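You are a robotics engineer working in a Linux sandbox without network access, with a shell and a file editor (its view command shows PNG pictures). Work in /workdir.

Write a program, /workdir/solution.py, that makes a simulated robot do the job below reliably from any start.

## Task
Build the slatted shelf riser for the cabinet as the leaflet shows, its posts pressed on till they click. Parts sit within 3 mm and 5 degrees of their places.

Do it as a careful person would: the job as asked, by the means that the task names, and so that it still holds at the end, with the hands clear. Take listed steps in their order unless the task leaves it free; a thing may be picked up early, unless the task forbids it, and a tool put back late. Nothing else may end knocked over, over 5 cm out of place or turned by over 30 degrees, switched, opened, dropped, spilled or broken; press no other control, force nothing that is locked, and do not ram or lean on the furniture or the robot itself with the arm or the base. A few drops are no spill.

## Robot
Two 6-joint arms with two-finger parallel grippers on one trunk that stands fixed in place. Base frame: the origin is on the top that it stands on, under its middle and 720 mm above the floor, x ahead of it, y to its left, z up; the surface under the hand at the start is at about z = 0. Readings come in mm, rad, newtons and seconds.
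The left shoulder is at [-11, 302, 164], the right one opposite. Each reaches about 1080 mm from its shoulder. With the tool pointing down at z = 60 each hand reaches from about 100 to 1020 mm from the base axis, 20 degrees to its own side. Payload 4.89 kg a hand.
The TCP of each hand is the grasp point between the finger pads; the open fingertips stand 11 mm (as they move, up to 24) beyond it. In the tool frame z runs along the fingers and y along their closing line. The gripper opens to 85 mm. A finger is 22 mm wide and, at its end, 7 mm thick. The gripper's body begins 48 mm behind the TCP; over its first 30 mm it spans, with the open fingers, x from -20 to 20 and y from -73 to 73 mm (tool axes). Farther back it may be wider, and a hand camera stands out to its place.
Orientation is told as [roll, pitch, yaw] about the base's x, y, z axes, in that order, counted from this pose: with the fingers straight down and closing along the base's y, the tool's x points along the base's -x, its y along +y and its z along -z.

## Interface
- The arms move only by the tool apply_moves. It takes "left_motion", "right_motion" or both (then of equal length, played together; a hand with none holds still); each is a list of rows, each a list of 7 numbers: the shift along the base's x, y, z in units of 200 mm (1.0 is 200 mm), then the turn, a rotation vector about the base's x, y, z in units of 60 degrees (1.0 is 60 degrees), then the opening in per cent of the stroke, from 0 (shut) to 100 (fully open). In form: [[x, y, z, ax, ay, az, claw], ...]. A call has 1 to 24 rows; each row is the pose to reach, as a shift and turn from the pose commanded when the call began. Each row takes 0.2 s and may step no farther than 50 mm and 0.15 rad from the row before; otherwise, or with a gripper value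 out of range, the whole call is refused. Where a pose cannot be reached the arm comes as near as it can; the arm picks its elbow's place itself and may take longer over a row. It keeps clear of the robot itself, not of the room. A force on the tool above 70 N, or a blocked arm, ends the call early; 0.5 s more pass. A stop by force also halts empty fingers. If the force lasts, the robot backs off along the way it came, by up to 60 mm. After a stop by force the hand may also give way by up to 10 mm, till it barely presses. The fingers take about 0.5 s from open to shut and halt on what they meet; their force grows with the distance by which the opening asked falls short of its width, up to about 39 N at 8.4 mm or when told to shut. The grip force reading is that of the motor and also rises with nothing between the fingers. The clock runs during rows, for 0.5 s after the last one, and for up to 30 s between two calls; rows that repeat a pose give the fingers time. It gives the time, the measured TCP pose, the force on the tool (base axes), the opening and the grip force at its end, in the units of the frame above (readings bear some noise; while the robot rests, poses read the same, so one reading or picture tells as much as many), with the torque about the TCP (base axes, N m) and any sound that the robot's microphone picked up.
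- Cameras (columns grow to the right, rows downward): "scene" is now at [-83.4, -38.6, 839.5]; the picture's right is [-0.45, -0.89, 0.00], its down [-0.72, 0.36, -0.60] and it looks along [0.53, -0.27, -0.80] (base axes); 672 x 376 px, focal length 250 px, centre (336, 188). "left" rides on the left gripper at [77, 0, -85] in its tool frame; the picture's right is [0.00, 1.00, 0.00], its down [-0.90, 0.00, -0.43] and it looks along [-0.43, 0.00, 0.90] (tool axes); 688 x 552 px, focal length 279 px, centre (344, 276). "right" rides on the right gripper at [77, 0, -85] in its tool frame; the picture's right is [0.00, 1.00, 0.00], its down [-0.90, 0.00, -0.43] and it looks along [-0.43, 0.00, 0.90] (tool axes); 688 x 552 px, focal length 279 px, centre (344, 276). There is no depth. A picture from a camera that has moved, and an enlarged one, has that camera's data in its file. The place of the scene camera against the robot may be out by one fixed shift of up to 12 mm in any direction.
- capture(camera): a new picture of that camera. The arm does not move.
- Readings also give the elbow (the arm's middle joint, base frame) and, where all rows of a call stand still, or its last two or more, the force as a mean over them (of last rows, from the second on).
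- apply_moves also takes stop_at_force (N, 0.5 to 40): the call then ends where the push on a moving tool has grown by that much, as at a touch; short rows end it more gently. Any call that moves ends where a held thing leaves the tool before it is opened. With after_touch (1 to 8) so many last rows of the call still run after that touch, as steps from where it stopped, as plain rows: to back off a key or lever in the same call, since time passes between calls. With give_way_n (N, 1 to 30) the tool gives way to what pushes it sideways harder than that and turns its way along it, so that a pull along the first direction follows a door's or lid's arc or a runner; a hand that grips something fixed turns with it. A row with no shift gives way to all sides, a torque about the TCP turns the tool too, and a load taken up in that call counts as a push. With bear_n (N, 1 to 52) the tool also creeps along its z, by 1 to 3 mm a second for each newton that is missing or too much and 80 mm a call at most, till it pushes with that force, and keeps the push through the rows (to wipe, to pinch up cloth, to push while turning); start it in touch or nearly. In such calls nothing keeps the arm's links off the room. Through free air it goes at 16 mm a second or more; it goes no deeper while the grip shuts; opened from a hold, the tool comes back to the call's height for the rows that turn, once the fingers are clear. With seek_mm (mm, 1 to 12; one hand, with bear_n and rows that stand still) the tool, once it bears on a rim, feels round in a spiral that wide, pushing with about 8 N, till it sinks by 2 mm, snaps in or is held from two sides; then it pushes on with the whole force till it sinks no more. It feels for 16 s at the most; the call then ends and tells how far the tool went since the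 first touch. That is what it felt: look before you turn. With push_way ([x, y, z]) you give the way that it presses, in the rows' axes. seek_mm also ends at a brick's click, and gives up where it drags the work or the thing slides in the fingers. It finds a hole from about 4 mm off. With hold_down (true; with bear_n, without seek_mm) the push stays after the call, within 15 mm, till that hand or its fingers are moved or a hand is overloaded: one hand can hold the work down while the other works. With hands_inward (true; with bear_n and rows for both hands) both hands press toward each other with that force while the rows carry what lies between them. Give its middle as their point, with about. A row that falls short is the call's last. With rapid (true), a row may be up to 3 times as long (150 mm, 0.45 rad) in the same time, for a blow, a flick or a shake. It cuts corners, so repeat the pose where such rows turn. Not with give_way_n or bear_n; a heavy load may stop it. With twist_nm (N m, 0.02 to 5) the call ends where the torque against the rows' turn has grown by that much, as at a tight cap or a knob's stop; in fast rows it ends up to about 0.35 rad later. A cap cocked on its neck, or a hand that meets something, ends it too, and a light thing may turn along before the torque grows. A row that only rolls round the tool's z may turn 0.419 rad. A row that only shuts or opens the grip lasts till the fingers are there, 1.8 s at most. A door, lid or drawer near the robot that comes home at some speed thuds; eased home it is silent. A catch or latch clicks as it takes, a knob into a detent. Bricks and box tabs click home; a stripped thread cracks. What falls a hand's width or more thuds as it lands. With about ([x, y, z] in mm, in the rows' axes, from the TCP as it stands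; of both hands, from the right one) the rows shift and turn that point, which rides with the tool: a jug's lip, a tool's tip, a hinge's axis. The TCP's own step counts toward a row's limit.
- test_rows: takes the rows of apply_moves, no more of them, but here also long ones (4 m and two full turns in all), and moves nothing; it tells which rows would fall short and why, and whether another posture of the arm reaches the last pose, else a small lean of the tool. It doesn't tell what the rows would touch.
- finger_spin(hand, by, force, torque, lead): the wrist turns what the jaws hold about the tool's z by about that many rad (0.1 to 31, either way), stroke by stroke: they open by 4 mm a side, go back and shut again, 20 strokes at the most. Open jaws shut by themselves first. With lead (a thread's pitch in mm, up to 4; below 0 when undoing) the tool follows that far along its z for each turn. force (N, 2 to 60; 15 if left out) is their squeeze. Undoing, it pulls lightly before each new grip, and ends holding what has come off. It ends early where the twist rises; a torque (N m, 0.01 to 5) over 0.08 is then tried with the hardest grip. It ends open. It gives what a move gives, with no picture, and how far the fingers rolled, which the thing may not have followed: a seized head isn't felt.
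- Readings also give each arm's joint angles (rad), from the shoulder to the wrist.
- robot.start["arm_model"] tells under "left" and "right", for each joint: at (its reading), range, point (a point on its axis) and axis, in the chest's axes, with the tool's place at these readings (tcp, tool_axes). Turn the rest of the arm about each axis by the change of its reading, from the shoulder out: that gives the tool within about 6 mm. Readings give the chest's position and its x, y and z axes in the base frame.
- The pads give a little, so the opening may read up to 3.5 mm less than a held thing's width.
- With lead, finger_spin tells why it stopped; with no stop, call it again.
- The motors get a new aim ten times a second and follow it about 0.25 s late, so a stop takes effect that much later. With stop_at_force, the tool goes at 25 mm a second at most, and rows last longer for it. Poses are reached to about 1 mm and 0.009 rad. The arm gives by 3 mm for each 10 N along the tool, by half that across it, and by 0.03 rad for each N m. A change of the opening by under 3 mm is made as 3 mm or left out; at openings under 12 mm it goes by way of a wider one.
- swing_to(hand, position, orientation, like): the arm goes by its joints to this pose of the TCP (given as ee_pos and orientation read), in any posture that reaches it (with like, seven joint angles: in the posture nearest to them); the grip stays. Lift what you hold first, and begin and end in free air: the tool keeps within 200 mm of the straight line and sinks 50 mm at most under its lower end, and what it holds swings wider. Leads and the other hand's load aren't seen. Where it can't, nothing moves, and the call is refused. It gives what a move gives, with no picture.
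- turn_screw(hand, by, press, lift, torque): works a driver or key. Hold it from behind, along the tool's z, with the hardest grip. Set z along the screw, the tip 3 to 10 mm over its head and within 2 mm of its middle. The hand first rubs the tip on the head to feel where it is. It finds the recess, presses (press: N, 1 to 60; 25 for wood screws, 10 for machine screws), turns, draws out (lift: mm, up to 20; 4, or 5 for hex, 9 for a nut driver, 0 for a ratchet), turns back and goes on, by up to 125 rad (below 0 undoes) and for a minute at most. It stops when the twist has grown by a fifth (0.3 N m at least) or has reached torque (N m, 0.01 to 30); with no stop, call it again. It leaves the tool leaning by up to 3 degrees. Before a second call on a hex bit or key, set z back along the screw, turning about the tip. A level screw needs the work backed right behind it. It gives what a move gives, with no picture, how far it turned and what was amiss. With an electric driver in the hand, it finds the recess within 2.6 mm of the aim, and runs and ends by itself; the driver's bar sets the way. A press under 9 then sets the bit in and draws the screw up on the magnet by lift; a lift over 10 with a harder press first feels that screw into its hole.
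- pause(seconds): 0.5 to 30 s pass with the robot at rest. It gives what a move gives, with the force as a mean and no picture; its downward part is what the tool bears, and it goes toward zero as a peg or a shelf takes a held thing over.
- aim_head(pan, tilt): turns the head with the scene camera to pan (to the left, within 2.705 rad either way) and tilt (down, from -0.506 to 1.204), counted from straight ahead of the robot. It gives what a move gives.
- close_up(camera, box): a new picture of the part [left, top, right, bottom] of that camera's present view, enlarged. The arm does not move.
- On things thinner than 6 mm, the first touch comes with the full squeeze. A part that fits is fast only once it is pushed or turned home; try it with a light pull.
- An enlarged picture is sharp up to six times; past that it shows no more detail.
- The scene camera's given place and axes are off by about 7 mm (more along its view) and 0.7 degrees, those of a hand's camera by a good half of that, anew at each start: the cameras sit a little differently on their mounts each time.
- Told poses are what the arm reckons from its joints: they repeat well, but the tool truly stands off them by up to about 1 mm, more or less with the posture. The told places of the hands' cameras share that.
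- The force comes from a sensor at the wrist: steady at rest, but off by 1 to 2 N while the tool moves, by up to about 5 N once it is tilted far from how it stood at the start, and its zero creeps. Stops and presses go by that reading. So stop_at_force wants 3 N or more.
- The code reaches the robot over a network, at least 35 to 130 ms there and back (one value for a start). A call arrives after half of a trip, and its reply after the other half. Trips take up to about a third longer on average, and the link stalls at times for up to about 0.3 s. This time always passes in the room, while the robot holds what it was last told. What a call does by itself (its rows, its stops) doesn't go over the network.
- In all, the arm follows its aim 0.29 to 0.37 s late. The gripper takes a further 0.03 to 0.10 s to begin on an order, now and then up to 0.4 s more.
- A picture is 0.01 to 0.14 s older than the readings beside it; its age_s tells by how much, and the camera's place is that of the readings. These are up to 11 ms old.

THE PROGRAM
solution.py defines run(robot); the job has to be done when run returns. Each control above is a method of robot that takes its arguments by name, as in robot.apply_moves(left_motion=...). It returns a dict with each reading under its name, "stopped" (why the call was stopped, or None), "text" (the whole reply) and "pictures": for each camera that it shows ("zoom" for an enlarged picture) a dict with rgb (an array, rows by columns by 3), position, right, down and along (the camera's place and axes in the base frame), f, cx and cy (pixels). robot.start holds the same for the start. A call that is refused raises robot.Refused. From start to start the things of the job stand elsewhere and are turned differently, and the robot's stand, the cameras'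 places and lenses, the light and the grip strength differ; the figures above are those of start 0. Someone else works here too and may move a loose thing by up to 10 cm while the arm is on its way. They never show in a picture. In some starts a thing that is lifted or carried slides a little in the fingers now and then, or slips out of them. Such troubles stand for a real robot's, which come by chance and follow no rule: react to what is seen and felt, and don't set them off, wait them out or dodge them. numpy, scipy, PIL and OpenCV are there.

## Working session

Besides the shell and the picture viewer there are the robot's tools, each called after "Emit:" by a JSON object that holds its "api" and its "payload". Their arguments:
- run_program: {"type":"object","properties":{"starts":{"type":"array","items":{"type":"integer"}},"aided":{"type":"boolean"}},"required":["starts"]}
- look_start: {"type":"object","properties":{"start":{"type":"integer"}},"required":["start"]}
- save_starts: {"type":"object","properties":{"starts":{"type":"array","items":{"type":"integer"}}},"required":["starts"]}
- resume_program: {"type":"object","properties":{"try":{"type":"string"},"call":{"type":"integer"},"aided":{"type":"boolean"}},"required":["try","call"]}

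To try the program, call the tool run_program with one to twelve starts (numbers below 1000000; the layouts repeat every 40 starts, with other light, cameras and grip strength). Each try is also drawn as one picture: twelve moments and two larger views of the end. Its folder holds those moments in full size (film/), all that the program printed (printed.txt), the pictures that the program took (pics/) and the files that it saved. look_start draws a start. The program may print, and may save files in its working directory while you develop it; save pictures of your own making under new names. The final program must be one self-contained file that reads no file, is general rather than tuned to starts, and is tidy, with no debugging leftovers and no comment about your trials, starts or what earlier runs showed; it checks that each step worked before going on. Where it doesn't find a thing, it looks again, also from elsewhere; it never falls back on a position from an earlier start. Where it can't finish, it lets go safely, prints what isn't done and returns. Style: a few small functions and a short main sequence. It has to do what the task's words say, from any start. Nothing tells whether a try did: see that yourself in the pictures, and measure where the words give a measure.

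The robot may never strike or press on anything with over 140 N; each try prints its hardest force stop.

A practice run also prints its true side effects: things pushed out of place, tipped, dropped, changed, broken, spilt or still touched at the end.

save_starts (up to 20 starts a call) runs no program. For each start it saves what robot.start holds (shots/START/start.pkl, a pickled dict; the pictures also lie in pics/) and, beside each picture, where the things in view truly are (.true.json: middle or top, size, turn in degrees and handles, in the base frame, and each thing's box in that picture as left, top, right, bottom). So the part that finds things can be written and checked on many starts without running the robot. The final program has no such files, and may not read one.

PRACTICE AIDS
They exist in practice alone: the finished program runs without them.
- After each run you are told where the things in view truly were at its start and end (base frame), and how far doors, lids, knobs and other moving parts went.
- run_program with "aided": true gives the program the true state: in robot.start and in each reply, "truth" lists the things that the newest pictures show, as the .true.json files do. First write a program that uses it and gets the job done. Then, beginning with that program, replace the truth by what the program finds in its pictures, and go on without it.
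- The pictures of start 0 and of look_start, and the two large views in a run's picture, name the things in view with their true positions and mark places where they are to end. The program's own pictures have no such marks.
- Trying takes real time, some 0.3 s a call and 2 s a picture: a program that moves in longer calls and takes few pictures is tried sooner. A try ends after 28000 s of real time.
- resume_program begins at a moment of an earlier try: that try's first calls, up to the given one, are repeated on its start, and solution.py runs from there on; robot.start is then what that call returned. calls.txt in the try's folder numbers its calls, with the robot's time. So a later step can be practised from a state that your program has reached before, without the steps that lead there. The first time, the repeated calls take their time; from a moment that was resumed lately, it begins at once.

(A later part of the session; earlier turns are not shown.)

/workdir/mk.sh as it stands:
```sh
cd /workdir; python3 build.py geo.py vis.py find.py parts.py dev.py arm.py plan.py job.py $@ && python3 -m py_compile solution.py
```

```bash
cd /workdir; cat job.py
```

```text
from plan import *

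# ---------------------------------------------------------------- keeping track of the bench

SURVEY = [(340, -850), (340, -640), (340, -430), (340, -200)]
WIDER_SURVEY = [(200, -900), (460, -760), (460, -450), (440, -150), (300, 20), (200, -60)]


class Bench:
    """What is known of the things on the bench, and the looks that keep it up to date."""

    def __init__(self, arm):
        self.arm, self.frame, self.leaflet, self.free, self.held = arm, None, None, None, None
        self.trays, self.loose, self.built, self.failed_picks = [], [], [], []

    def things(self, without=None):
        return [thing for thing in (self.frame, self.leaflet, *self.trays, *self.loose) if thing is not without]

    def parts(self, kind):
        return [part for part in self.loose if part.shape is kind]

    def open_seats(self, kind):
        """The seats still to fill: far ones first, and last the ones that the arm's shoulder passes."""
        seats = [seat for seat in SEATS if seat.shape is kind and seat not in self.built]
        return sorted(seats, key=lambda seat: apply(self.frame.T, seat.place) @ (-1, 0.3, 0))

    def set_built(self, seats):
        self.built, self.frame.shape = seats, frame_with(seats)

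    def views_from(self, poses):
        views = []
        for T in poses:
            if self.arm.reaches(self.arm.route(self.arm.T, T)):
                self.arm.travel(T)
                views.append(self.arm.look())
        if not views:
            raise Failed("there is no place to look from")
        return views

    def overview(self, spots):
        spots = sorted(spots, key=lambda spot: spot[1], reverse=bool(self.arm.T[1, 3] > -520))
        return self.views_from([pose((x, y, 320), pitch=8) @ DOWN for x, y in spots])

    def views_over(self, place, stances=((0, -50), (0, 50))):
        """Pictures from above a place, each with its turn of the hand and its shift to the side."""
        spot = place + (25, 0, 0) - self.arm.base
        x, y, _ = self.arm.base + spot * max(1, 270 / norm(spot[:2]))
        poses = [pose((x, y + side, max(place[2] + 180, TRAVEL_HEIGHT)), yaw) @ DOWN for yaw, side in stances]
        return self.views_from(sorted(poses, key=lambda T: round(norm(T[:3, 3] - self.arm.T[:3, 3]))))

    def find_frame(self, views, **options):
        """Fits the frame, with what is built on it, first where it was and then wherever the views show its bars."""
        for T in frame_guesses(views, self.frame):
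            frame = Thing(frame_with(self.built), level(T))
            share = fit(frame, views, LEVEL, self.loose, (8, 5, 3, 1.5, 1), **options)
            log("frame", round(share, 2), brief(frame.T))  #dev
            record("frame", [frame], views)  #dev
            if share > 0.45:
                self.frame = frame
                return
        raise Failed("the frame is not in sight")

    def find_parts(self, views, doubted):
        """Measures the doubted parts again and looks for those that are not accounted for."""
        for part in list(doubted):
            self.loose.remove(part)
            self.loose += filter(None, [recognise(part.shape, [part.T], views, self.things())])
        for kind in KINDS:
            self.loose += search(kind, len(self.open_seats(kind)) - len(self.parts(kind)), views, self.things())
        log("loose", *[f"{p.shape.name}{brief(p.T).round().astype(int).tolist()}{p.note}".replace(" ", "") for p in self.loose[-1 if len(doubted) == 1 else 0:]])  #dev
        record("loose", self.loose, views)  #dev

    def take_stock(self, views):
        if not self.built:
            self.free = free_space(views, self.frame)
        self.leaflet = self.leaflet or leaflet_beyond(self.frame, self.free)
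        self.trays, self.loose = [Thing(TRAY, level(T)) for T in match_pattern(views, TRAY_PATTERN, 2)], []
        log("fixed", [brief(t.T)[[0, 1, 3]].round() for t in [self.leaflet] + self.trays], self.leaflet.shape.half)  #dev
        self.find_parts(views, [])

    def frame_views(self, spots, **options):
        views = self.overview(spots)
        try:
            self.find_frame(views, **options)
        except Failed:
            views += self.overview(WIDER_SURVEY)
            self.find_frame(views, **options)
        return views

    def survey(self, spots=SURVEY):
        self.arm.opening = 85
        self.take_stock(self.frame_views(spots))

    def first_survey(self):
        """A survey that also calibrates the camera, by seeing the frame with the hand turned three ways."""
        views = self.frame_views(SURVEY, calibrate=True)
        turned = self.views_over(self.frame.place, ((90, 0), (0, 0), (-90, 0)))
        for _ in range(2):
            self.find_frame(turned, calibrate=True)
        log("mount", to_twist(View.mount_error))  #dev
        self.take_stock(views + turned)


def level(T):
    return pose((*T[:2, 3], 0), heading(T[:3, 0]))


def frame_guesses(views, last):
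    if last:
        yield last.T
    for T in match_pattern(views, FRAME_PATTERN, 2):
        yield max((T @ turn for turn in HALVES), key=lambda guess: guess[:3, 0] @ (last.T if last else T)[:3, 0])


# ---------------------------------------------------------------- getting ready


def park(arm):
    arm.go(raised(arm.T, 350 - arm.T[2, 3]), pose(arm.base + (360, -120, 350)) @ DOWN)


def make_room(bench):
    """Slides the bare frame out of the sweep of the arm's shoulder."""
    arm = bench.arm
    for _ in range(10):
        goal = None if bench.built else next_slide(arm, bench.frame, bench.free)
        if goal is None:
            return
        poses = plan_slide(arm, bench.frame, goal, bench.things(without=bench.frame))
        arm.opening = 32
        arm.travel(poses[0] @ BACK_OFF)
        if fit(Thing(FRAME, bench.frame.T), [arm.look()], (1, 1, 1, 0.1, 0.1, 0.3), bench.loose, (3, 1.5)) < 0.4:
            raise Failed("the frame has moved")
        if not arm.move(poses[0], step=10, stop_at_force=6):
            raise Failed("something is in the fingers' way to the frame")
        arm.set_fingers(0)
        arm.move(*poses[1:], step=5, stop_at_force=20)
        bench.frame.T = arm.T @ inv(poses[0]) @ bench.frame.T
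        arm.set_fingers(32)
        bench.find_frame(bench.views_over(bench.frame.place))


# ---------------------------------------------------------------- putting one part in its place


def choose(bench, seat):
    """A loose part for the seat, with the plan to move it. A part that lies askew is first measured from close by."""
    arm, kind = bench.arm, seat.shape
    for spots in (None, SURVEY, SURVEY + WIDER_SURVEY):
        if spots:
            bench.survey(spots)
        for part in sorted(bench.parts(kind), key=lambda p: arm.radius(p.place) - 500 * p.T[2, 2] - 10 * p.place[2]):
            if kind is RAIL or bench.failed_picks or part.T[2, 2] < 0.99:
                known = list(bench.loose)
                bench.find_parts(bench.views_over(part.place), [part])
                part = next((p for p in bench.parts(kind) if p not in known), None)
            plan = part and plan_transfer(arm, part, bench.frame.T @ seat.T, bench.things(without=part), bench.failed_picks)
            if plan:
                return part, *plan
    raise Failed(f"there is no {kind.name} that the hand can take")


def take(bench, part, grip, opening):
    """Grips the part and lifts it."""
    arm, name = bench.arm, part.shape.name
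    arm.opening = opening
    arm.travel(part.T @ grip @ BACK_OFF)
    bench.failed_picks.append(part.T @ grip)
    axes = inv(part.T) @ pose((part.T @ grip)[:3, 3], heading((part.T @ grip)[:3, 1]) - 90)
    before = part.T  #dev
    views = [arm.look()]
    share = fit(part, views, (3, 3, 0.2, 0.5, 0.2, 3), bench.things(without=part), (5, 3, 1.5, 1), pivot=axes)
    log("take", round(share, 2), part.shares, to_twist(inv(before) @ part.T))  #dev
    record("take", [part], views)  #dev
    if share < 0.4:
        raise Failed(f"the {name} is no longer where it was")
    arm.move(part.T @ grip @ pose((0, 0, -45)), part.T @ grip, step=8, stop_at_force=6)
    if norm(arm.T[:3, 3] - (part.T @ grip)[:3, 3]) > 6:
        raise Failed(f"something is in the fingers' way to the {name}")
    arm.set_fingers(0)
    if abs(arm.gap - part.shape.width) > 3:
        raise Failed(f"the fingers did not shut on the {name}")
    bench.loose.remove(part)
    bench.held = Held(part, grip @ pose((inv(part.T @ grip) @ arm.T)[:3, 3] * (1, 0, 1)))
    arm.go(raised(arm.T, 20), step=8)


class Held:
    """A part in the hand: its kind, where it was taken from, and the tool's pose on it."""

    def __init__(self, part, grip):
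        self.kind, self.home, self.grip = part.shape, part.T, grip

    def thing(self, arm):
        return Thing(self.kind, arm.T @ inv(self.grip))


def measure_in_hand(bench, views):
    """Finds out whether the held part has slid or swung between the pads."""
    arm, held, best = bench.arm, bench.held, (0.0, None)
    for spread, reaches in (((0.3, 0.4, 0.5, 0.3, 0.5, 0.3), (2, 1)), ((2, 0.4, 6, 0.3, 10, 0.3), (12, 8, 5, 3, 1.5, 1))):
        part = held.thing(arm)
        share = fit(part, views, spread, [bench.frame], reaches, pivot=held.grip)
        log("in hand", round(share, 2), part.shares, to_twist(inv(arm.T) @ part.T @ held.grip))  #dev
        record("hand", [part], views)  #dev
        if share > best[0] + 0.12:
            best = share, inv(part.T) @ arm.T
    if abs(arm.gap - held.kind.width) > 3 or best[0] < 0.25:
        raise Failed(f"the {held.kind.name} is not in the hand as it should be")
    held.grip = best[1]


def off_seat(part, target):
    """How far the part's ends are from their places, sideways and upward."""
    offsets = apply(part.T, part.shape.ends) - apply(target, part.shape.ends)
    return norm(offsets[:, :2], axis=1).max(), offsets[:, 2].max()


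def line_up(bench, seat, nudge):
    """Brings the held part right over its seat, which is given in the frame's axes."""
    arm, held, kind = bench.arm, bench.held, bench.held.kind
    nearest = min(apply(bench.frame.T @ seat, kind.ends), key=lambda end: norm(end - (arm.T @ MOUNT)[:3, 3]))
    views = [arm.look(), arm.look(nearest + (0, 0, kind.stroke + 8), 2.5)]
    measure_in_hand(bench, views)
    frame = Thing(bench.frame.shape, level(bench.frame.T))
    share = fit(frame, views, (3, 3, 0.3, 0.03, 0.03, 0.5), [held.thing(arm), *bench.loose], (5, 3, 1.5, 1))
    log("frame near", round(share, 2), to_twist(frame.T @ inv(bench.frame.T))[3:], (frame.T @ seat - bench.frame.T @ seat)[:3, 3], frame.T[2, 3].round(2))  #dev
    record("near", [frame], views)  #dev
    if share < 0.4:
        raise Failed("the frame has moved")
    bench.frame = frame
    goal = shifted(frame.T @ seat, (*nudge, kind.stroke + 4))
    for _ in range(6):
        arm.go(goal @ held.grip, step=15)
        if off_seat(held.thing(arm), goal)[0] < 0.75:
            break
    log("lined up", _, np.round(off_seat(held.thing(arm), goal), 2))  #dev


def press(arm, limit):
    """Pushes straight down, harder step by step, till it clicks or the force passes the limit; then eases off."""
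    clicks = arm.clicks
    for _ in range(12):
        if arm.clicks > clicks or arm.force[2] > limit or not arm.move(raised(arm.T, -3), step=1.5):
            break
    arm.move(raised(arm.T, 0.37 * max(arm.force[2], 0)), step=4)


def insert(bench, seat):
    """Puts the held part on its seat and lets go of it."""
    arm, held, kind = bench.arm, bench.held, bench.held.kind
    height = lambda: off_seat(held.thing(arm), bench.frame.T @ seat)[1]
    hover = lambda: raised(bench.frame.T @ seat @ held.grip, kind.stroke + 16)
    arm.travel(hover())
    for nudge in ((0, 0), (0, 0), (1.3, 0), (-1.3, 0), (0, 1.3), (0, -1.3)):
        line_up(bench, seat, nudge)
        arm.move(raised(arm.T, -height() - 3), step=3, stop_at_force=6)
        log("lowered", np.round(off_seat(held.thing(arm), bench.frame.T @ seat), 2))  #dev
        if height() < kind.stroke - 4:
            press(arm, 26 if kind is POST else 6)
            log("pressed", arm.clicks, np.round(off_seat(held.thing(arm), bench.frame.T @ seat), 2))  #dev
            if height() < (4 if kind is POST else 2.2):
                arm.set_fingers(kind.width + 8)
                bench.held = None
                return arm.go(arm.T @ BACK_OFF, step=20)
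        arm.go(raised(arm.T, kind.stroke + 12 - height()), hover(), step=8)
    raise Failed(f"the {kind.name} does not go onto its seat")


def press_home(bench, seat):
    """Presses on a post's cap with the shut fingertips, which can push harder than the pads can hold."""
    arm, top = bench.arm, apply(bench.frame.T, seat.place + (0, 0, 50))
    poses = [pose(top + (0, 0, 30), pitch=lean) @ DOWN @ pose((0, 0, -tip_reach(0))) for lean in (0, 10, 20)]
    arm.opening = 0
    arm.travel(next((T for T in poses if arm.reaches([T, raised(T, -35)])), poses[-1]))
    if not arm.move(raised(arm.T, -36), step=4, stop_at_force=6):
        press(arm, 52)
    arm.go(raised(arm.T, 40))


def fill(bench, seat):
    arm = bench.arm
    part, grip, opening, target = choose(bench, seat)
    take(bench, part, grip, opening)
    clicks = arm.clicks
    insert(bench, inv(bench.frame.T) @ target)
    bench.set_built(bench.built + [seat])
    bench.failed_picks.clear()
    for _ in range(2):
        if seat.shape is POST and arm.clicks == clicks:
            press_home(bench, seat)
    if seat.shape is POST and arm.clicks == clicks:
        print("No click was heard from one post, though it was pressed as hard as is safe.")


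def let_go(bench):
    """Sets a held part back where it came from, frees the fingers and lifts the hand."""
    arm, held = bench.arm, bench.held
    bench.held = None
    if held and abs(arm.gap - held.kind.width) < 3:
        arm.move(*arm.route(arm.T, raised(held.home @ held.grip, 30)))
        arm.move(raised(arm.T, -32), step=4, stop_at_force=5)
    arm.set_fingers(min(max(arm.gap + 10, arm.opening), 85) if arm.opening == 0 else arm.opening)
    arm.move(arm.T @ BACK_OFF, raised(arm.T @ BACK_OFF, max(TRAVEL_HEIGHT - 55 - arm.T[2, 3], 0)), step=20)


def check(bench, kinds):
    """Looks the work over; a seat whose part does not sit right counts as open again."""
    bench.arm.opening = 85
    views = bench.views_over(bench.frame.place + (0, 0, max(seat.place[2] for seat in bench.built)))
    bench.find_frame(views)
    for seat in [seat for seat in bench.built if seat.shape in kinds]:
        rest = [other for other in bench.built if other is not seat]
        part = Thing(seat.shape, bench.frame.T @ seat.T)
        share = fit(part, views, (2, 2, 2, 1, 2, 2), [Thing(frame_with(rest), bench.frame.T)], (5, 3, 1.5, 1))
        log("check", round(share, 2), part.shares, np.round(off_seat(part, bench.frame.T @ seat.T), 1), to_twist(inv(bench.frame.T @ seat.T) @ part.T).round(1))  #dev
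        record("check", [part], views)  #dev
        if share < 0.4 or max(off_seat(part, bench.frame.T @ seat.T)) > 3:
            bench.set_built(rest)


def build(bench, kind):
    """One step of the leaflet: fills all seats of this kind, and begins anew from a fresh look where that fails."""
    for attempt in range(8):
        try:
            if attempt:
                bench.survey()
            make_room(bench)
            for seat in bench.open_seats(kind):
                log("=====", seat.shape.name, apply(bench.frame.T, seat.place))  #dev
                fill(bench, seat)
            check(bench, [kind])
            if not bench.open_seats(kind):
                return
        except Failed as trouble:
            print(f"Looking again: {trouble}.")
            log("FAILED", trouble)  #dev
            let_go(bench)
    raise Failed(f"the {kind.name}s could not all be put on")


def run(robot):
    bench = Bench(Arm(robot, "right"))
    try:
        park(Arm(robot, "left"))
        bench.first_survey()
        for kind in (POST, RAIL, SLAT):
            build(bench, kind)
        print("The riser is built.")
    except (Failed, robot.Refused) as trouble:
        let_go(bench)
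        left = [seat.shape.name for seat in SEATS if seat not in bench.built]
        print(f"Not finished: {trouble}. Still to put on: {', '.join(left)}.")
```

```bash
cd /workdir; sh mk.sh; free -m; ls runs | tail -5
```

```text
               total        used        free      shared  buff/cache   available
Mem:            3984         281        3635          13         286        3703
Swap:              0           0           0
008_start15
009_start15
010_start15
011_start15
012_start15
```

Emit:
{"api": "run_program", "payload": {"starts": [7,18,2,16,37,22]}}

```text
start 7: the program ran to its end; ended at 472 s after 365 calls; force stops 0; side effects: none; picture: runs/013_start7/film.png
truly, at the start (base frame, mm): riser frame middle [236.0, -399.0, 19.0], turned -86.0 degrees; side rail middle [295.0, -710.0, 29.0], turned -95.0 degrees; side rail middle [324.0, -820.0, 22.0], turned -83.0 degrees; slat middle [240.0, -26.0, 19.0], turned 0.0 degrees; slat middle [240.0, -73.0, 19.0], turned 0.0 degrees; slat middle [240.0, -120.0, 19.0], turned 0.0 degrees; slat middle [240.0, -167.0, 19.0], turned 0.0 degrees; slat middle [240.0, -214.0, 19.0], turned 0.0 degrees; corner post middle [190.0, -590.0, 54.0], turned -90.0 degrees; corner post middle [190.0, -650.0, 54.0], turned -90.0 degrees; corner post middle [290.0, -590.0, 54.0], turned -90.0 degrees; corner post middle [290.0, -650.0, 54.0], turned -90.0 degrees; parts tray middle [240.0, -120.0, 7.0], turned -90.0 degrees; leaflet middle [514.0, -376.0, 133.0], turned -91.0 degrees; parts tray middle [240.0, -680.0, 11.0], turned -90.0 degrees
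truly, at the end (base frame, mm): riser frame middle [312.0, -379.0, 19.0], turned -89.0 degrees; side rail middle [314.0, -490.0, 124.0], turned -89.0 degrees; side rail middle [311.0, -269.0, 124.0], turned -89.0 degrees; slat middle [233.0, -381.0, 141.0], turned 91.0 degrees; slat middle [273.0, -380.0, 141.0], turned -89.0 degrees; slat middle [313.0, -380.0, 141.0], turned -89.0 degrees; slat middle [353.0, -379.0, 141.0], turned -90.0 degrees; slat middle [393.0, -379.0, 141.0], turned -90.0 degrees; corner post middle [399.0, -489.0, 67.0], turned -90.0 degrees; corner post middle [396.0, -268.0, 67.0], turned -89.0 degrees; corner post middle [228.0, -490.0, 67.0], turned -90.0 degrees; corner post middle [225.0, -269.0, 67.0], turned -89.0 degrees; leaflet middle [514.0, -376.0, 133.0], turned -91.0 degrees; parts tray middle [240.0, -680.0, 11.0], turned -90.0 degrees
The riser is built.

start 18: the program ran to its end; ended at 1220 s after 823 calls; force stops 0; side effects: none; picture: runs/013_start18/film.png
truly, at the start (base frame, mm): riser frame middle [304.0, -472.0, 19.0], turned 9.0 degrees; side rail middle [277.0, -781.0, 29.0], turned -92.0 degrees; side rail middle [252.0, -889.0, 26.0], turned 32.0 degrees; slat middle [272.0, -83.0, 19.0], turned 5.0 degrees; slat middle [276.0, -130.0, 19.0], turned 5.0 degrees; slat middle [280.0, -177.0, 19.0], turned 5.0 degrees; slat middle [284.0, -224.0, 19.0], turned 5.0 degrees; slat middle [288.0, -271.0, 19.0], turned 5.0 degrees; corner post middle [232.0, -654.0, 54.0], turned -92.0 degrees; corner post middle [230.0, -714.0, 54.0], turned -92.0 degrees; corner post middle [332.0, -658.0, 54.0], turned -92.0 degrees; corner post middle [330.0, -718.0, 54.0], turned -92.0 degrees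; parts tray middle [279.0, -746.0, 11.0], turned -92.0 degrees; parts tray middle [280.0, -177.0, 7.0], turned -85.0 degrees
truly, at the end (base frame, mm): riser frame middle [301.0, -430.0, 19.0], turned 29.0 degrees; side rail middle [277.0, -781.0, 29.0], turned -92.0 degrees; side rail middle [252.0, -889.0, 26.0], turned 32.0 degrees; slat middle [268.0, -75.0, 19.0], turned 6.0 degrees; slat middle [273.0, -122.0, 19.0], turned 6.0 degrees; slat middle [278.0, -169.0, 19.0], turned 6.0 degrees; slat middle [282.0, -215.0, 19.0], turned 6.0 degrees; slat middle [287.0, -262.0, 19.0], turned 6.0 degrees; corner post middle [439.0, -452.0, 67.0], turned -61.0 degrees; corner post middle [357.0, -302.0, 67.0], turned -61.0 degrees; corner post middle [246.0, -559.0, 67.0], turned -61.0 degrees; corner post middle [269.0, -735.0, 14.0], turned -74.0 degrees; parts tray middle [279.0, -746.0, 11.0], turned -92.0 degrees
Looking again: the frame has moved.
Looking again: the post does not go onto its seat.
Looking again: there is no post that the hand can take.
Looking again: there is no post that the hand can take.
Looking again: there is no post that the hand can take.
Looking again: there is no post that the hand can take.
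Looking again: there is no post that the hand can take.
Looking again: there is no post that the hand can take.
Not finished: the posts could not all be put on. Still to put on: post, rail, rail, slat, slat, slat, slat, slat.

start 2: the program ran to its end; ended at 434 s after 283 calls; force stops 0; side effects: none; picture: runs/013_start2/film.png
truly, at the start (base frame, mm): riser frame middle [356.0, -463.0, 19.0], turned -8.0 degrees; side rail middle [223.0, -745.0, 21.0], turned 111.0 degrees; side rail middle [308.0, -859.0, 25.0], turned 115.0 degrees; slat middle [324.0, -62.0, 19.0], turned 0.0 degrees; slat middle [324.0, -109.0, 19.0], turned 0.0 degrees; slat middle [324.0, -156.0, 19.0], turned 0.0 degrees; slat middle [324.0, -203.0, 19.0], turned 0.0 degrees; slat middle [324.0, -250.0, 19.0], turned 0.0 degrees; corner post middle [257.0, -648.0, 54.0], turned -86.0 degrees; corner post middle [262.0, -704.0, 55.0], turned -89.0 degrees; corner post middle [357.0, -641.0, 54.0], turned -86.0 degrees; corner post middle [361.0, -701.0, 54.0], turned -86.0 degrees; parts tray middle [324.0, -156.0, 7.0], turned -90.0 degrees; parts tray middle [314.0, -734.0, 11.0], turned -86.0 degrees; yellow t-shirt middle [182.0, 150.0, 22.0], its own corners (two of the hem, then the upper outer ends) [[131.0, 127.0, 3.0], [186.0, 156.0, 2.0], [214.0, 88.0, 1.0], [138.0, 265.0, 1.0]], the middle of its top edge [227.0, 185.0, 2.0], 22% lying open
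truly, at the end (base frame, mm): riser frame middle [383.0, -402.0, 19.0], turned 5.0 degrees; side rail middle [273.0, -412.0, 124.0], turned -174.0 degrees; side rail middle [493.0, -392.0, 124.0], turned 6.0 degrees; slat middle [379.0, -362.0, 141.0], turned 6.0 degrees; slat middle [383.0, -402.0, 141.0], turned 6.0 degrees; slat middle [375.0, -323.0, 141.0], turned 5.0 degrees; slat middle [388.0, -442.0, 141.0], turned 5.0 degrees; slat middle [391.0, -482.0, 141.0], turned 5.0 degrees; corner post middle [501.0, -477.0, 67.0], turned -84.0 degrees; corner post middle [485.0, -307.0, 67.0], turned -84.0 degrees; corner post middle [281.0, -498.0, 67.0], turned -85.0 degrees; corner post middle [265.0, -327.0, 67.0], turned -84.0 degrees; leaflet middle [618.0, -539.0, 133.0], turned -87.0 degrees; yellow t-shirt middle [182.0, 150.0, 22.0], its own corners (two of the hem, then the upper outer ends) [[131.0, 127.0, 3.0], [186.0, 156.0, 2.0], [214.0, 88.0, 1.0], [138.0, 265.0, 1.0]], the middle of its top edge [227.0, 185.0, 2.0], 22% lying open; parts tray middle [314.0, -734.0, 11.0], turned -86.0 degrees; parts tray middle [324.0, -156.0, 7.0], turned -90.0 degrees
truly, parts that move: spice box left side turns from 90 (shut) to 0 (open) degrees: -0 at the start, -0 to -0 on the way, -0 at the end
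The riser is built.

start 16: the program ran to its end; ended at 614 s after 469 calls; force stops 0; side effects: none; picture: runs/013_start16/film.png
truly, at the start (base frame, mm): riser frame middle [337.0, -497.0, 19.0], turned -93.0 degrees; side rail middle [327.0, -820.0, 29.0], turned -91.0 degrees; side rail middle [362.0, -902.0, 24.0], turned -126.0 degrees; slat middle [328.0, -128.0, 19.0], turned -1.0 degrees; slat middle [327.0, -175.0, 19.0], turned -1.0 degrees; slat middle [325.0, -222.0, 19.0], turned -1.0 degrees; slat middle [324.0, -269.0, 19.0], turned -1.0 degrees; slat middle [323.0, -316.0, 19.0], turned -1.0 degrees; corner post middle [280.0, -694.0, 54.0], turned -91.0 degrees; corner post middle [278.0, -754.0, 54.0], turned -91.0 degrees; corner post middle [380.0, -696.0, 54.0], turned -91.0 degrees; corner post middle [378.0, -756.0, 54.0], turned -91.0 degrees; leaflet middle [618.0, -516.0, 133.0], turned -89.0 degrees; parts tray middle [325.0, -222.0, 7.0], turned -91.0 degrees; parts tray middle [327.0, -785.0, 11.0], turned -91.0 degrees
truly, at the end (base frame, mm): riser frame middle [382.0, -519.0, 19.0], turned -88.0 degrees; side rail middle [385.0, -630.0, 124.0], turned -88.0 degrees; side rail middle [362.0, -902.0, 24.0], turned -126.0 degrees; slat middle [328.0, -128.0, 19.0], turned -1.0 degrees; slat middle [327.0, -175.0, 19.0], turned -1.0 degrees; slat middle [325.0, -222.0, 19.0], turned -1.0 degrees; slat middle [324.0, -269.0, 19.0], turned -1.0 degrees; slat middle [323.0, -316.0, 19.0], turned -1.0 degrees; corner post middle [471.0, -627.0, 67.0], turned -88.0 degrees; corner post middle [463.0, -406.0, 67.0], turned -88.0 degrees; corner post middle [300.0, -633.0, 67.0], turned -87.0 degrees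; corner post middle [292.0, -412.0, 67.0], turned -88.0 degrees
Looking again: the rail is no longer where it was.
Looking again: the frame is not in sight.
Looking again: the frame is not in sight.
Looking again: the frame is not in sight.
Looking again: the frame is not in sight.
Looking again: the frame is not in sight.
Looking again: the frame is not in sight.
Looking again: the frame is not in sight.
Not finished: the rails could not all be put on. Still to put on: rail, slat, slat, slat, slat, slat.

start 37: the program ran to its end; ended at 829 s after 596 calls; force stops 0; side effects: none; picture: runs/013_start37/film.png
truly, at the start (base frame, mm): riser frame middle [340.0, -450.0, 19.0], turned -90.0 degrees; side rail middle [332.0, -742.0, 14.0], turned -77.0 degrees; side rail middle [407.0, -876.0, 21.0], turned 97.0 degrees; slat middle [342.0, -85.0, 19.0], turned -2.0 degrees; slat middle [341.0, -132.0, 19.0], turned -2.0 degrees; slat middle [339.0, -179.0, 19.0], turned -2.0 degrees; slat middle [338.0, -226.0, 19.0], turned -2.0 degrees; slat middle [336.0, -273.0, 19.0], turned -2.0 degrees; corner post middle [280.0, -657.0, 54.0], turned -83.0 degrees; corner post middle [287.0, -716.0, 54.0], turned -80.0 degrees; corner post middle [379.0, -645.0, 54.0], turned -83.0 degrees; corner post middle [386.0, -704.0, 54.0], turned -83.0 degrees; leaflet middle [628.0, -460.0, 133.0], turned -90.0 degrees; parts tray middle [340.0, -740.0, 11.0], turned -83.0 degrees; parts tray middle [339.0, -179.0, 7.0], turned -92.0 degrees
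truly, at the end (base frame, mm): riser frame middle [387.0, -457.0, 19.0], turned -89.0 degrees; side rail middle [334.0, -747.0, 14.0], turned -76.0 degrees; side rail middle [407.0, -876.0, 21.0], turned 97.0 degrees; slat middle [342.0, -85.0, 19.0], turned -2.0 degrees; slat middle [341.0, -132.0, 19.0], turned -2.0 degrees; slat middle [339.0, -179.0, 19.0], turned -2.0 degrees; slat middle [338.0, -226.0, 19.0], turned -2.0 degrees; slat middle [336.0, -273.0, 19.0], turned -2.0 degrees; corner post middle [475.0, -566.0, 67.0], turned -88.0 degrees; corner post middle [470.0, -345.0, 67.0], turned -88.0 degrees; corner post middle [304.0, -570.0, 67.0], turned -89.0 degrees; corner post middle [299.0, -349.0, 67.0], turned -89.0 degrees; parts tray middle [340.0, -741.0, 11.0], turned -83.0 degrees; yellow t-shirt middle [182.0, 150.0, 22.0], its own corners (two of the hem, then the upper outer ends) [[131.0, 127.0, 3.0], [186.0, 156.0, 2.0], [214.0, 88.0, 1.0], [138.0, 265.0, 1.0]], the middle of its top edge [227.0, 185.0, 2.0], 22% lying open; leaflet middle [628.0, -460.0, 133.0], turned -90.0 degrees
truly, parts that move: spice box front wall turns from 90 (shut) to 0 (open) degrees: -0 at the start, -0 to -0 on the way, -0 at the end; spice box inner wall turns from 90 (shut) to 0 (open) degrees: 0 at the start, 0 to 0 on the way, 0 at the end; spice box back wall turns from 90 (shut) to 0 (open) degrees: -0 at the start, -0 to -0 on the way, -0 at the end
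Looking again: the rail does not go onto its seat.
Looking again: the rail does not go onto its seat.
Looking again: something is in the fingers' way to the rail.
Looking again: something is in the fingers' way to the rail.
Looking again: the rail does not go onto its seat.
Looking again: the rail does not go onto its seat.
Looking again: the rail does not go onto its seat.
Looking again: the rail does not go onto its seat.
Not finished: the rails could not all be put on. Still to put on: rail, rail, slat, slat, slat, slat, slat.

start 22: the program ran to its end; ended at 450 s after 290 calls; force stops 0; side effects: none; picture: runs/013_start22/film.png
truly, at the start (base frame, mm): riser frame middle [331.0, -446.0, 19.0], turned -92.0 degrees; side rail middle [330.0, -719.0, 26.0], turned 176.0 degrees; side rail middle [337.0, -893.0, 22.0], turned -94.0 degrees; slat middle [329.0, -71.0, 19.0], turned -2.0 degrees; slat middle [328.0, -118.0, 19.0], turned -2.0 degrees; slat middle [326.0, -165.0, 19.0], turned -2.0 degrees; slat middle [324.0, -212.0, 19.0], turned -2.0 degrees; slat middle [323.0, -259.0, 19.0], turned -2.0 degrees; corner post middle [290.0, -640.0, 54.0], turned -90.0 degrees; corner post middle [290.0, -700.0, 54.0], turned -90.0 degrees; corner post middle [390.0, -640.0, 54.0], turned -90.0 degrees; corner post middle [390.0, -700.0, 54.0], turned -90.0 degrees; parts tray middle [340.0, -730.0, 11.0], turned -90.0 degrees; parts tray middle [326.0, -165.0, 7.0], turned -92.0 degrees; yellow t-shirt middle [182.0, 150.0, 22.0], its own corners (two of the hem, then the upper outer ends) [[131.0, 127.0, 3.0], [186.0, 156.0, 2.0], [214.0, 88.0, 1.0], [138.0, 265.0, 1.0]], the middle of its top edge [227.0, 185.0, 2.0], 22%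 lying open
truly, at the end (base frame, mm): riser frame middle [387.0, -460.0, 19.0], turned -93.0 degrees; side rail middle [381.0, -570.0, 124.0], turned 87.0 degrees; side rail middle [395.0, -350.0, 124.0], turned -94.0 degrees; slat middle [308.0, -456.0, 141.0], turned 87.0 degrees; slat middle [348.0, -457.0, 141.0], turned 87.0 degrees; slat middle [388.0, -460.0, 141.0], turned 86.0 degrees; slat middle [428.0, -462.0, 141.0], turned 87.0 degrees; slat middle [468.0, -466.0, 141.0], turned 87.0 degrees; corner post middle [466.0, -575.0, 67.0], turned -93.0 degrees; corner post middle [479.0, -355.0, 67.0], turned -94.0 degrees; corner post middle [295.0, -565.0, 67.0], turned -94.0 degrees; leaflet middle [613.0, -466.0, 133.0], turned -87.0 degrees; parts tray middle [340.0, -730.0, 11.0], turned -90.0 degrees; yellow t-shirt middle [182.0, 150.0, 22.0], its own corners (two of the hem, then the upper outer ends) [[131.0, 127.0, 3.0], [186.0, 156.0, 2.0], [214.0, 88.0, 1.0], [138.0, 265.0, 1.0]], the middle of its top edge [227.0, 185.0, 2.0], 22% lying open
truly, parts that move: spice box left front ear turns from 90 (shut) to 0 (open) degrees: -0 at the start, -0 to -0 on the way, -0 at the end; spice box left back ear turns from 90 (shut) to 0 (open) degrees: 0 at the start, 0 to 0 on the way, 0 at the end; spice box left side turns from 90 (shut) to 0 (open) degrees: -0 at the start, -0 to -0 on the way, -0 at the end
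Looking again: the frame is not in sight.
The riser is built.
```

```bash
cd /workdir; for s in 7 2 22; do echo "#### $s"; grep -v "^  [rl] " runs/013_start$s/log.txt | cut -c1-220; tail -1 runs/013_start$s/log.txt | cut -c1-60; done | head -250
```

```text
#### 7
frame 0.74 [237.98 -400.3 0.01 94.47 0. 0.]
frame 0.82 [237.22 -399.81 0. 94.27 0.01 -0.02]
frame 0.82 [237.22 -399.8 0. 94.27 0.01 -0.02]
mount [-0.3 -1.23 0.2 -0.17 0.35 0.16]
fixed [array([421., -400., 0.]), array([242., -678., 0.]), array([244., -124., 0.])] [[40. 158.5 141.]]
loose post[191,-590,53,88,0,0](0.59,0.6) post[191,-650,53,-1,0,1](0.64,0.5) post[292,-651,54,93,0,-1](0.62,0.6) post[291,-591,53,3,0,0](0.78,0.7) slat[243,-26,17,0,0,2](0.89,0.0) slat[243,-73,18,0,0,3](0.9,0.0) slat[243,
slide: radius 79.0 margin 7.0 -> 163.0 9.0 -5.0 [80. 20. 0.]
frame 0.71 [242.61 -397.63 -0.21 93.51 0. -0.01]
slide: radius 84.0 margin 13.0 -> 165.0 7.0 -5.0 [76. 20. 0.]
frame 0.16 [315.17 -380.83 -0.06 89.48 0. 0.]
frame 0.75 [301.69 -391.72 0.17 96.77 0.01 -0.01]
slide: radius 143.0 margin 10.0 -> 159.0 9.0 -10.0 [12. 8. 0.]
frame 0.73 [302.55 -392.37 0.04 91.88 0.01 -0.01]
slide: radius 145.0 margin 19.0 -> 160.0 8.0 -5.0 [12. 8. 0.]
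frame 0.71 [306.36 -390.75 0.02 90.58 0. -0.01]
slide: radius 149.0 margin 17.0 -> 160.0 9.0 0.0 [8. 12. 0.]
frame 0.76 [312.94 -379.34 0.14 90.33 0.01 -0.01]
slide: radius 158.0 margin 11.0 -> 163.0 7.0 0.0 [4. 4. 0.]
===== post [399.05 -489.35 66.67]
plan post 3 -5.2 grip [0. 0. 40. -90. 0. 0.] 34 pick [191. -590. 93. -2. -0. 0.] put [399. -489. 107. 0. -0. -0.]
take 0.96 [(20, 20), (58, 58)] [-0.21 -0.7 -0.02 -0.05 0.25 1.21]
in hand 0.91 [(35, 35), (61, 66)] [0.16 0.14 0.42 -0.21 -0.03 0.02]
in hand 0.87 [(31, 35), (61, 66)] [-0.06 0.15 0.72 -0.22 0.04 0.02]
frame near 0.78 [0. 0.01 0.05] [0.6 0.31 -0.48] -0.32
lined up 0 [0.72 -0.49]
lowered [0.19 1.01]
pressed 1 [0.56 -0.3]
===== post [398.2 -268.04 66.16]
plan post 3 -5.2 grip [0. 0. 40. 0. 0. 0.] 34 pick [191. -650. 93. -1. -0. 1.] put [398. -268. 106. 0. 0. -0.]
take 0.92 [(10, 10), (68, 68)] [0.12 -0.64 -0.01 -0.53 -0.03 1.33]
in hand 0.67 [(0, 0), (97, 101)] [0.02 0.14 0.06 -0.18 -0.01 0.02]
in hand 0.67 [(0, 0), (97, 101)] [0.01 0.14 0.09 -0.18 0. 0.02]
frame near 0.79 [0. -0. 0.03] [-0.77 0.19 0.42] 0.09
lined up 0 [0.62 -0.39]
lowered [0.4 1.01]
pressed 2 [0.42 -0.39]
===== post [228.02 -490.07 66.6]
plan post 3 -3.5 grip [1. 0. 42. 0. 15. 0.] 34 pick [292. -591. 95. 3. 15. -0.] put [229. -490. 109. 0. 15. -0.]
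take 0.92 [(10, 10), (68, 68)] [0.13 0.43 -0.03 -0.08 -0.1 -2.72]
in hand 0.67 [(0, 0), (93, 110)] [0.2 -0.19 0.25 0.03 0.12 0.]
in hand 0.67 [(0, 0), (84, 110)] [1.25 -0.31 -1.02 0.02 -0.09 -0.]
frame near 0.83 [0.01 -0. -0.08] [0.83 -0.46 -0.57] -0.47
lined up 0 [0.29 -0.08]
lowered [0.43 1.32]
pressed 3 [0.93 0.02]
===== post [227.57 -269.54 66.03]
plan post 3 -5.2 grip [0. 0. 40. -90. 0. 0.] 34 pick [291. -651. 94. 3. -1. 0.] put [228. -270. 106. 0. -0. 0.]
take 0.91 [(19, 20), (58, 58)] [0.4 0.03 0.01 0.07 0.08 -1.92]
in hand 0.95 [(34, 35), (65, 66)] [-0.07 0.18 0.08 -0.03 0.55 0.]
in hand 0.84 [(30, 35), (66, 66)] [-1.64 0.17 2.03 -0.03 1.24 0.]
frame near 0.81 [-0.02 -0.01 0.16] [-0.8 -0.07 0.87] 0.46
lined up 0 [0.37 -0.66]
lowered [0.47 0.74]
pressed 4 [0.74 -1.16]
frame 0.75 [313.69 -379.31 0.05 90.4 0.02 -0.02]
check 0.89 [(40, 40), (165, 184)] [0.9 -0.3] [0.3 0.2 -0.3 0.5 -0.5 -0.]
check 0.86 [(35, 40), (166, 184)] [0.1 -0.8] [0.2 -0.2 -0.8 0.1 0.4 0.5]
check 0.65 [(20, 20), (106, 164)] [0.9 -0.5] [0.1 -0.2 -0.5 -0.6 -0.3 -0.4]
check 0.65 [(13, 20), (112, 158)] [1.3 -0.5] [-0.4 -0.3 -0.5 -0.7 0.6 1.1]
===== rail [314.42 -489.77 126.08]
loose rail[297,-710,31,175,0,0](0.78,2.3)
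plan rail 3 -5.5 grip [-20. 0. 16. 180. 0. 0.] 34 pick [317. -712. 47. -5. 0. 0.] put [334. -490. 142. 0. -0. -0.]
take 0.73 [(84, 90), (54, 74)] [0.19 0.03 -0.07 -0.03 0.04 -0.05]
in hand 0.78 [(85, 102), (67, 86)] [0.13 0.07 0.24 -0.07 -0.14 -0.15]
in hand 0.8 [(87, 102), (69, 86)] [0.2 0.08 0.31 -0.06 -0.26 -0.16]
frame near 0.85 [0.01 0. 0.05] [0.16 -0.21 -0.09] -0.03
lined up 1 [0.45 0.63]
lowered [0.52 0.32]
pressed 4 [0.52 0.22]
===== rail [312.87 -268.99 125.95]
loose rail[326,-820,24,6,0,0](0.75,2.2)
plan rail 3 -5.5 grip [20. 0. 16. 0. 0. 0.] 34 pick [346. -818. 39. 6. 0. -0.] put [333. -269. 141. 0. -0. -0.]
take 0.77 [(85, 90), (57, 74)] [-0.28 0.39 -0.06 0.05 -0.02 0.09]
in hand 0.74 [(85, 99), (65, 88)] [0.02 0.22 -0.14 -0. -0.26 0.04]
in hand 0.75 [(85, 99), (66, 88)] [0.04 0.21 -0.15 -0.01 -0.31 0.04]
frame near 0.84 [0.01 0.01 -0.03] [-0.62 0.53 0.29] 0.24
lined up 3 [0.66 0.28]
lowered [0.31 -0.23]
pressed 4 [0.51 -0.23]
frame 0.72 [314.03 -379.53 0.24 90.39 -0.01 0.03]
check 0.8 [(163, 204), (162, 198)] [0.4 0.1] [-0.2 0.3 -0. 0.1 0.1 -0.1]
check 0.69 [(141, 204), (143, 192)] [0.7 -0.5] [-0.3 -0.3 -0.9 -0.8 -0.2 0.1]
===== slat [394.09 -379.01 140.7]
plan slat 0.5 -1.5 grip [45. 0. 20. 180. 0. 0.] 37 pick [197. -215. 38. -0. 0. 1.] put [394. -334. 161. -90. 0. -0.]
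take 0.98 [(52, 52), (40, 40)] [1.06 0. 0.35 0.01 0.29 -0.08]
in hand 0.81 [(33, 40), (35, 40)] [0.09 0.09 -0.08 -0.01 0.17 -0.1]
in hand 0.7 [(33, 40), (28, 40)] [0.32 0.07 0.43 -0.01 -0.46 -0.12]
frame near 0.71 [0.01 -0.03 -0.05] [-0.24 0.44 -0.12] 0.08
lined up 1 [0.7 -0.75]
lowered [0.34 0.25]
pressed 4 [0.34 0.25]
===== slat [353.85 -378.8 140.58]
plan slat 3 -2.8 grip [-15. 0. 20. 180. 0. 0.] 37 pick [258. -168. 38. 0. 0. 2.] put [354. -394. 160. -90. 0. 0.]
take 0.97 [(52, 52), (33, 33)] [0.75 -0.5 0.19 -0.02 0.17 -0.27]
in hand 0.67 [(43, 46), (0, 0)] [-0. 0.19 0.04 -0.03 -0.11 0.06]
in hand 0.67 [(43, 46), (0, 0)] [-0. 0.19 -0.13 -0.03 -0.35 0.06]
frame near 0.77 [-0. 0.01 0.04] [0.06 -0.5 -0.38] -0.29
lined up 5 [0.91 0.48]
lowered [1.01 1.09]
pressed 4 [1.15 1.79]
===== slat [313.91 -379.57 140.21]
plan slat 3 -2.8 grip [15. 0. 20. 0. 0. 0.] 37 pick [258. -121. 38. -0. -0. 2.] put [314. -395. 160. -90. 0. -0.]
take 0.95 [(52, 52), (33, 34)] [-1.19 0.06 0.22 0.01 -0.17 -0.07]
in hand 0.67 [(41, 46), (0, 0)] [0. 0.26 -0.16 -0.04 0.17 0.13]
in hand 0.67 [(41, 46), (0, 0)] [0. 0.24 -0.46 -0.04 0.2 0.14]
frame near 0.75 [-0.03 0.02 -0.01] [0.53 -0.06 0.59] 0.3
lined up 0 [0.55 0.49]
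lowered [0.6 0.09]
pressed 4 [0.6 0.59]
===== slat [274.43 -379.89 140.81]
plan slat 3 -2.8 grip [15. 0. 20. 0. 0. 0.] 37 pick [258. -74. 38. -0. -0. 3.] put [275. -395. 161. -90. -0. -0.]
take 0.97 [(52, 52), (31, 31)] [-1.4 0.39 0.16 0. -0.11 -0.02]
in hand 0.67 [(47, 48), (0, 0)] [0. 0.26 -0.27 -0.04 0.22 0.08]
in hand 0.67 [(47, 48), (0, 0)] [-0. 0.24 -0.81 -0.04 0.19 0.09]
frame near 0.77 [0.01 0.04 0.03] [-0.4 -0.15 0.18] 0.45
lined up 1 [0.31 0.63]
lowered [0.58 -0.27]
pressed 4 [0.58 -0.27]
===== slat [234.04 -380.33 141.04]
plan slat 3 -1.8 grip [45. 0. 20. 0. 0. 0.] 37 pick [288. -27. 37. -0. -0. 2.] put [234. -335. 161. 90. 0. 0.]
take 0.96 [(44, 44), (20, 20)] [-0.49 0.42 0.05 -0.01 0.03 -0.04]
in hand 0.96 [(45, 46), (20, 20)] [-0.02 0.31 -0.27 -0.03 0.01 0.32]
in hand 0.94 [(44, 46), (20, 20)] [0.35 0.31 -0.59 -0.03 0.05 0.31]
frame near 0.57 [0.02 -0.06 0.09] [-0. -0.33 -0.35] 0.18
lined up 0 [0.6 0.55]
lowered [0.55 6.15]
in hand 0.96 [(45, 46), (20, 20)] [-0. -0.01 -0.12 0.02 -0.03 -0.03]
in hand 0.96 [(45, 46), (20, 20)] [0.42 -0.01 -0.34 0.02 -0.09 -0.03]
frame near 0.66 [-0. -0. -0.02] [0.21 0.36 -0.23] -0.05
lined up 1 [0.59 -0.22]
lowered [0.74 0.18]
pressed 4 [0.69 0.71]
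frame 0.76 [314.35 -379.54 0.32 90.46 -0.02 0.]
check 0.76 [(130, 152), (67, 88)] [0.5 0.6] [0. 0.1 0.1 -1.1 0.3 -0.2]
check 0.75 [(114, 152), (85, 88)] [0.7 0.3] [0.5 0.2 0.3 -0.8 0. -0.2]
check 0.72 [(109, 152), (86, 88)] [0.4 0.4] [-0.3 0. 0.2 -1.3 0.1 0.1]
check 0.97 [(102, 104), (80, 80)] [0.4 0.3] [-0.4 0. 0.1 -0.1 0.1 -0.]
check 0.93 [(98, 104), (80, 80)] [0.5 0.4] [-0.4 -0.2 0.1 0.3 0.2 -0.]
check 0.93 [(98, 104), (80, 80)] [0.5 0.4] [-0.4 -0.2 0.1 0.
#### 2
frame 0.79 [355.66 -465.24 -0.03 171.81 0. -0.]
frame 0.76 [356.75 -461.97 -0.03 172.01 0.01 -0.01]
frame 0.76 [356.75 -461.97 -0.03 172.01 0.01 -0.01]
mount [2.69 2.07 -4.13 0.17 0.17 0.06]
fixed [array([522., -462., 0.]), array([324., -158., 0.]), array([314., -732., 3.])] [[40. 222. 141.]]
loose post[358,-640,53,94,0,0](0.74,0.7) post[363,-698,53,4,0,1](0.61,0.7) post[259,-647,53,93,0,0](0.66,0.7) post[263,-703,53,88,5,0](0.74,0.6) slat[323,-61,18,0,0,3](0.85,0.0) slat[323,-108,18,0,0,3](0.94,0.0) slat[324
slide: radius 208.0 margin 27.0 -> 234.0 9.0 10.0 [32. 52. 0.]
frame 0.77 [385.73 -413.76 -0.06 -175.86 0.01 -0.]
slide: radius 225.0 margin 10.0 -> 232.0 10.0 0.0 [0. 16. 0.]
frame 0.74 [383.59 -401.44 0.15 -174.37 0. 0.]
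slide: radius 225.0 margin 10.0 -> 233.0 9.0 -5.0 [4. -16. 0.]
===== post [501.94 -475.69 66.65]
plan post 3 -5.2 grip [0. 0. 40. -90. 0. 0.] 34 pick [259. -648. 93. 3. -0. 0.] put [502. -476. 107. 6. -0. -0.]
take 0.96 [(20, 20), (58, 58)] [0.31 0.74 -0. -0.01 -0.04 0.9]
in hand 0.77 [(35, 35), (51, 66)] [-0.08 0.2 0.05 0. 0.02 -0.02]
in hand 0.84 [(30, 35), (61, 66)] [-1.57 0.06 2.05 -0.08 0.55 -0.03]
frame near 0.78 [-0. 0.01 -0.] [-0.48 -0.29 -0.54] -0.39
lined up 0 [0.73 0.11]
lowered [0.51 0.81]
pressed 1 [0.33 -0.19]
===== post [484.69 -305.8 66.1]
plan post 3 -5.2 grip [0. 0. 40. -90. 0. 0.] 34 pick [263. -700. 93. -2. -0. -5.] put [485. -306. 106. 6. 0. -0.]
take 0.9 [(20, 20), (50, 55)] [0.29 0.55 0.03 -0.09 0.04 1.96]
in hand 0.76 [(35, 35), (49, 64)] [-0.03 0.1 -0.12 0.08 0.36 -0.01]
in hand 0.78 [(35, 35), (50, 64)] [-0.28 0.07 0.2 0.07 0.48 -0.01]
frame near 0.66 [0.01 0. -0.11] [0.96 -0.09 -0.18] -0.58
lined up 0 [0.72 -0.22]
lowered [0.19 1.38]
pressed 2 [0.27 -0.32]
===== post [282.13 -497.36 65.93]
plan post 3 -5.2 grip [0. 0. 40. -90. 0. 0.] 34 pick [358. -640. 93. 4. -0. 0.] put [282. -497. 106. 6. 0. 0.]
take 0.95 [(20, 20), (56, 58)] [-0.22 0.47 -0.02 -0.06 -0.01 0.78]
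in hand 0.82 [(35, 35), (56, 68)] [0.72 -0.21 1.88 0.01 -0.09 -0.04]
in hand 0.84 [(30, 35), (59, 70)] [-0.99 -0.12 4.46 0.04 0.46 -0.03]
frame near 0.87 [-0. -0.01 0.01] [-0.38 0.59 0.11] -0.45
lined up 1 [0.59 -0.04]
lowered [0.51 1.96]
pressed 3 [1.07 0.46]
===== post [265.26 -326.57 66.05]
plan post 3 -5.2 grip [0. 0. 40. 0. 0. 0.] 34 pick [363. -699. 93. 4. 0. 1.] put [265. -327. 106. 6. -0. 0.]
take 0.92 [(10, 10), (68, 68)] [-0.73 -1.2 -0.03 -0.87 -0.1 0.57]
in hand 0.67 [(0, 0), (94, 101)] [-0.05 0.28 0.23 0.01 -0.28 0.01]
in hand 0.67 [(0, 0), (92, 101)] [-1.64 0.15 2.39 -0.02 0.26 0.01]
frame near 0.88 [0. -0.01 0.11] [0.44 0.2 -0.42] -0.85
lined up 0 [0.61 0.45]
lowered [0.37 1.35]
pressed 4 [0.12 -0.35]
frame 0.67 [383.74 -401.35 -0.33 -174.41 -0. -0.]
check 0.76 [(12, 12), (107, 141)] [0.7 -1.2] [-0.7 0.1 -1.2 -0. 0. 0.5]
check 0.7 [(25, 25), (112, 160)] [1.6 0.2] [0.8 0.6 0.2 0.4 -0.6 0.5]
check 0.66 [(40, 40), (121, 184)] [1.2 -0.2] [-0.5 -0.4 -0.2 -0.5 0.5 0.1]
check 0.8 [(26, 30), (127, 158)] [1.3 -0.6] [-0.3 0.4 -0.6 0.6 0.7 0.7]
===== rail [493.72 -390.59 125.66]
loose rail[310,-859,27,25,-3,-4](0.76,2.0)
plan rail 3 -4.8 grip [20. 0. 16. 0. 0. 0.] 34 pick [327. -850. 43. 25. -3. -4.] put [496. -410. 141. -84. 0. -0.]
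take 0.81 [(73, 90), (60, 70)] [-0.07 0.26 0.08 0.13 0.04 0.05]
in hand 0.7 [(78, 91), (54, 77)] [0.09 0.28 -0.39 -0.01 -0.18 -0.21]
in hand 0.72 [(79, 91), (59, 82)] [0.11 0.29 -0.47 -0.02 -0.23 -0.21]
frame near 0.8 [0.01 -0.02 0.06] [0.4 -0.11 -0.32] -0.68
lined up 5 [0.72 0.33]
lowered [0.68 -0.34]
pressed 4 [0.68 -0.34]
===== rail [274.19 -412.47 125.29]
loose rail[222,-740,18,14,3,-90](0.76,3.7)
plan rail -2 1.3 grip [-4. -16. 0. -135. 0. -90.] 34 pick [220. -740. 35. -166. -48. 0.] put [291. -414. 125. -39. -0. -90.]
take 0.78 [(72, 81), (67, 85)] [-1.89 0.19 0.53 0.19 -0.01 0.02]
in hand 0.78 [(41, 52), (45, 48)] [-0.18 0.12 -0.03 -0.33 0.22 -0.33]
in hand 0.61 [(31, 51), (46, 50)] [-1.72 -0.46 -2.48 -0.01 -1.66 -0.12]
frame near 0.61 [0.01 0.02 -0.08] [-1.17 0.39 0.5] -0.21
lined up 5 [0.87 0.44]
lowered [0.73 0.74]
pressed 4 [0.89 1.44]
frame 0.65 [383.99 -401.43 -0.39 -174.47 0.01 0.02]
check 0.74 [(146, 197), (143, 185)] [1.4 -0.8] [0.2 0.7 -0.9 0.4 -0.1 0.3]
check 0.72 [(153, 212), (153, 202)] [1.3 -0.8] [-0.3 -0.3 -1. -0.6 -0.1 0.5]
===== slat [391.67 -481.03 140.13]
plan slat 3 -5.5 grip [15. 0. 14. 0. 0. 0.] 37 pick [339. -250. 33. 0. 0. 2.] put [407. -480. 154. 6. -0. -0.]
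take 0.97 [(52, 52), (34, 34)] [0.72 0.07 -0.02 -0.05 0.11 -0.04]
in hand 0.67 [(38, 42), (0, 0)] [-0. 0.16 0.23 -0.02 -0.28 -0.11]
in hand 0.67 [(37, 42), (0, 0)] [0. 0.13 0.63 -0.01 -0.44 -0.11]
frame near 0.71 [0.02 0.02 0.09] [-0.21 -0.14 0.02] -0.34
lined up 5 [1.42 1.44]
lowered [1.37 0.91]
pressed 4 [1.48 0.91]
===== slat [387.55 -441.36 140.15]
plan slat 3 -3.5 grip [-15. 0. 20. 180. 0. 0.] 37 pick [339. -203. 38. 0. -0. 3.] put [402. -440. 160. 6. 0. 0.]
take 0.97 [(52, 52), (34, 34)] [-0.93 -0.08 -0.01 0.04 -0.09 0.06]
in hand 0.67 [(38, 44), (0, 0)] [-0. 0.2 0.08 -0.03 -0.1 -0.06]
in hand 0.67 [(38, 44), (0, 0)] [-0. 0.19 0.19 -0.03 -0.19 -0.07]
frame near 0.63 [-0.03 -0.02 0.03] [0.12 0.24 -0.12] -0.49
lined up 4 [0.71 0.64]
lowered [0.96 0.54]
pressed 4 [0.98 0.44]
===== slat [383.74 -401.32 140.01]
plan slat 3 -3.5 grip [15. 0. 20. 0. 0. 0.] 37 pick [338. -108. 38. 0. -0. 3.] put [399. -400. 160. 6. -0. -0.]
take 0.97 [(52, 52), (34, 34)] [0.83 -0.58 0.12 -0.03 -0.01 0.08]
in hand 0.67 [(41, 44), (0, 0)] [0. 0.19 0.12 -0.03 -0.06 -0.25]
in hand 0.67 [(41, 44), (0, 0)] [0. 0.17 0.75 -0.03 0.15 -0.25]
frame near 0.77 [0.05 -0.01 -0.04] [-0.22 -0.12 0.15] -0.34
lined up 2 [0.74 0.29]
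lowered [0.47 0.67]
pressed 4 [0.43 0.57]
===== slat [379.62 -361.63 140.18]
plan slat 3 -3.5 grip [15. 0. 20. 0. 0. 0.] 37 pick [338. -62. 38. 0. 0. 3.] put [395. -360. 160. 6. -0. 0.]
take 0.97 [(52, 52), (34, 34)] [1.28 -0.31 0.05 -0.04 0.01 -0.08]
in hand 0.67 [(44, 44), (0, 0)] [-0. 0.24 0.24 -0.04 -0.24 -0.08]
in hand 0.67 [(43, 44), (0, 0)] [-0. 0.25 0.66 -0.04 -0.34 -0.09]
frame near 0.74 [0.03 0.01 0.04] [0.17 0.13 -0.03] -0.39
lined up 0 [0.32 0.06]
```

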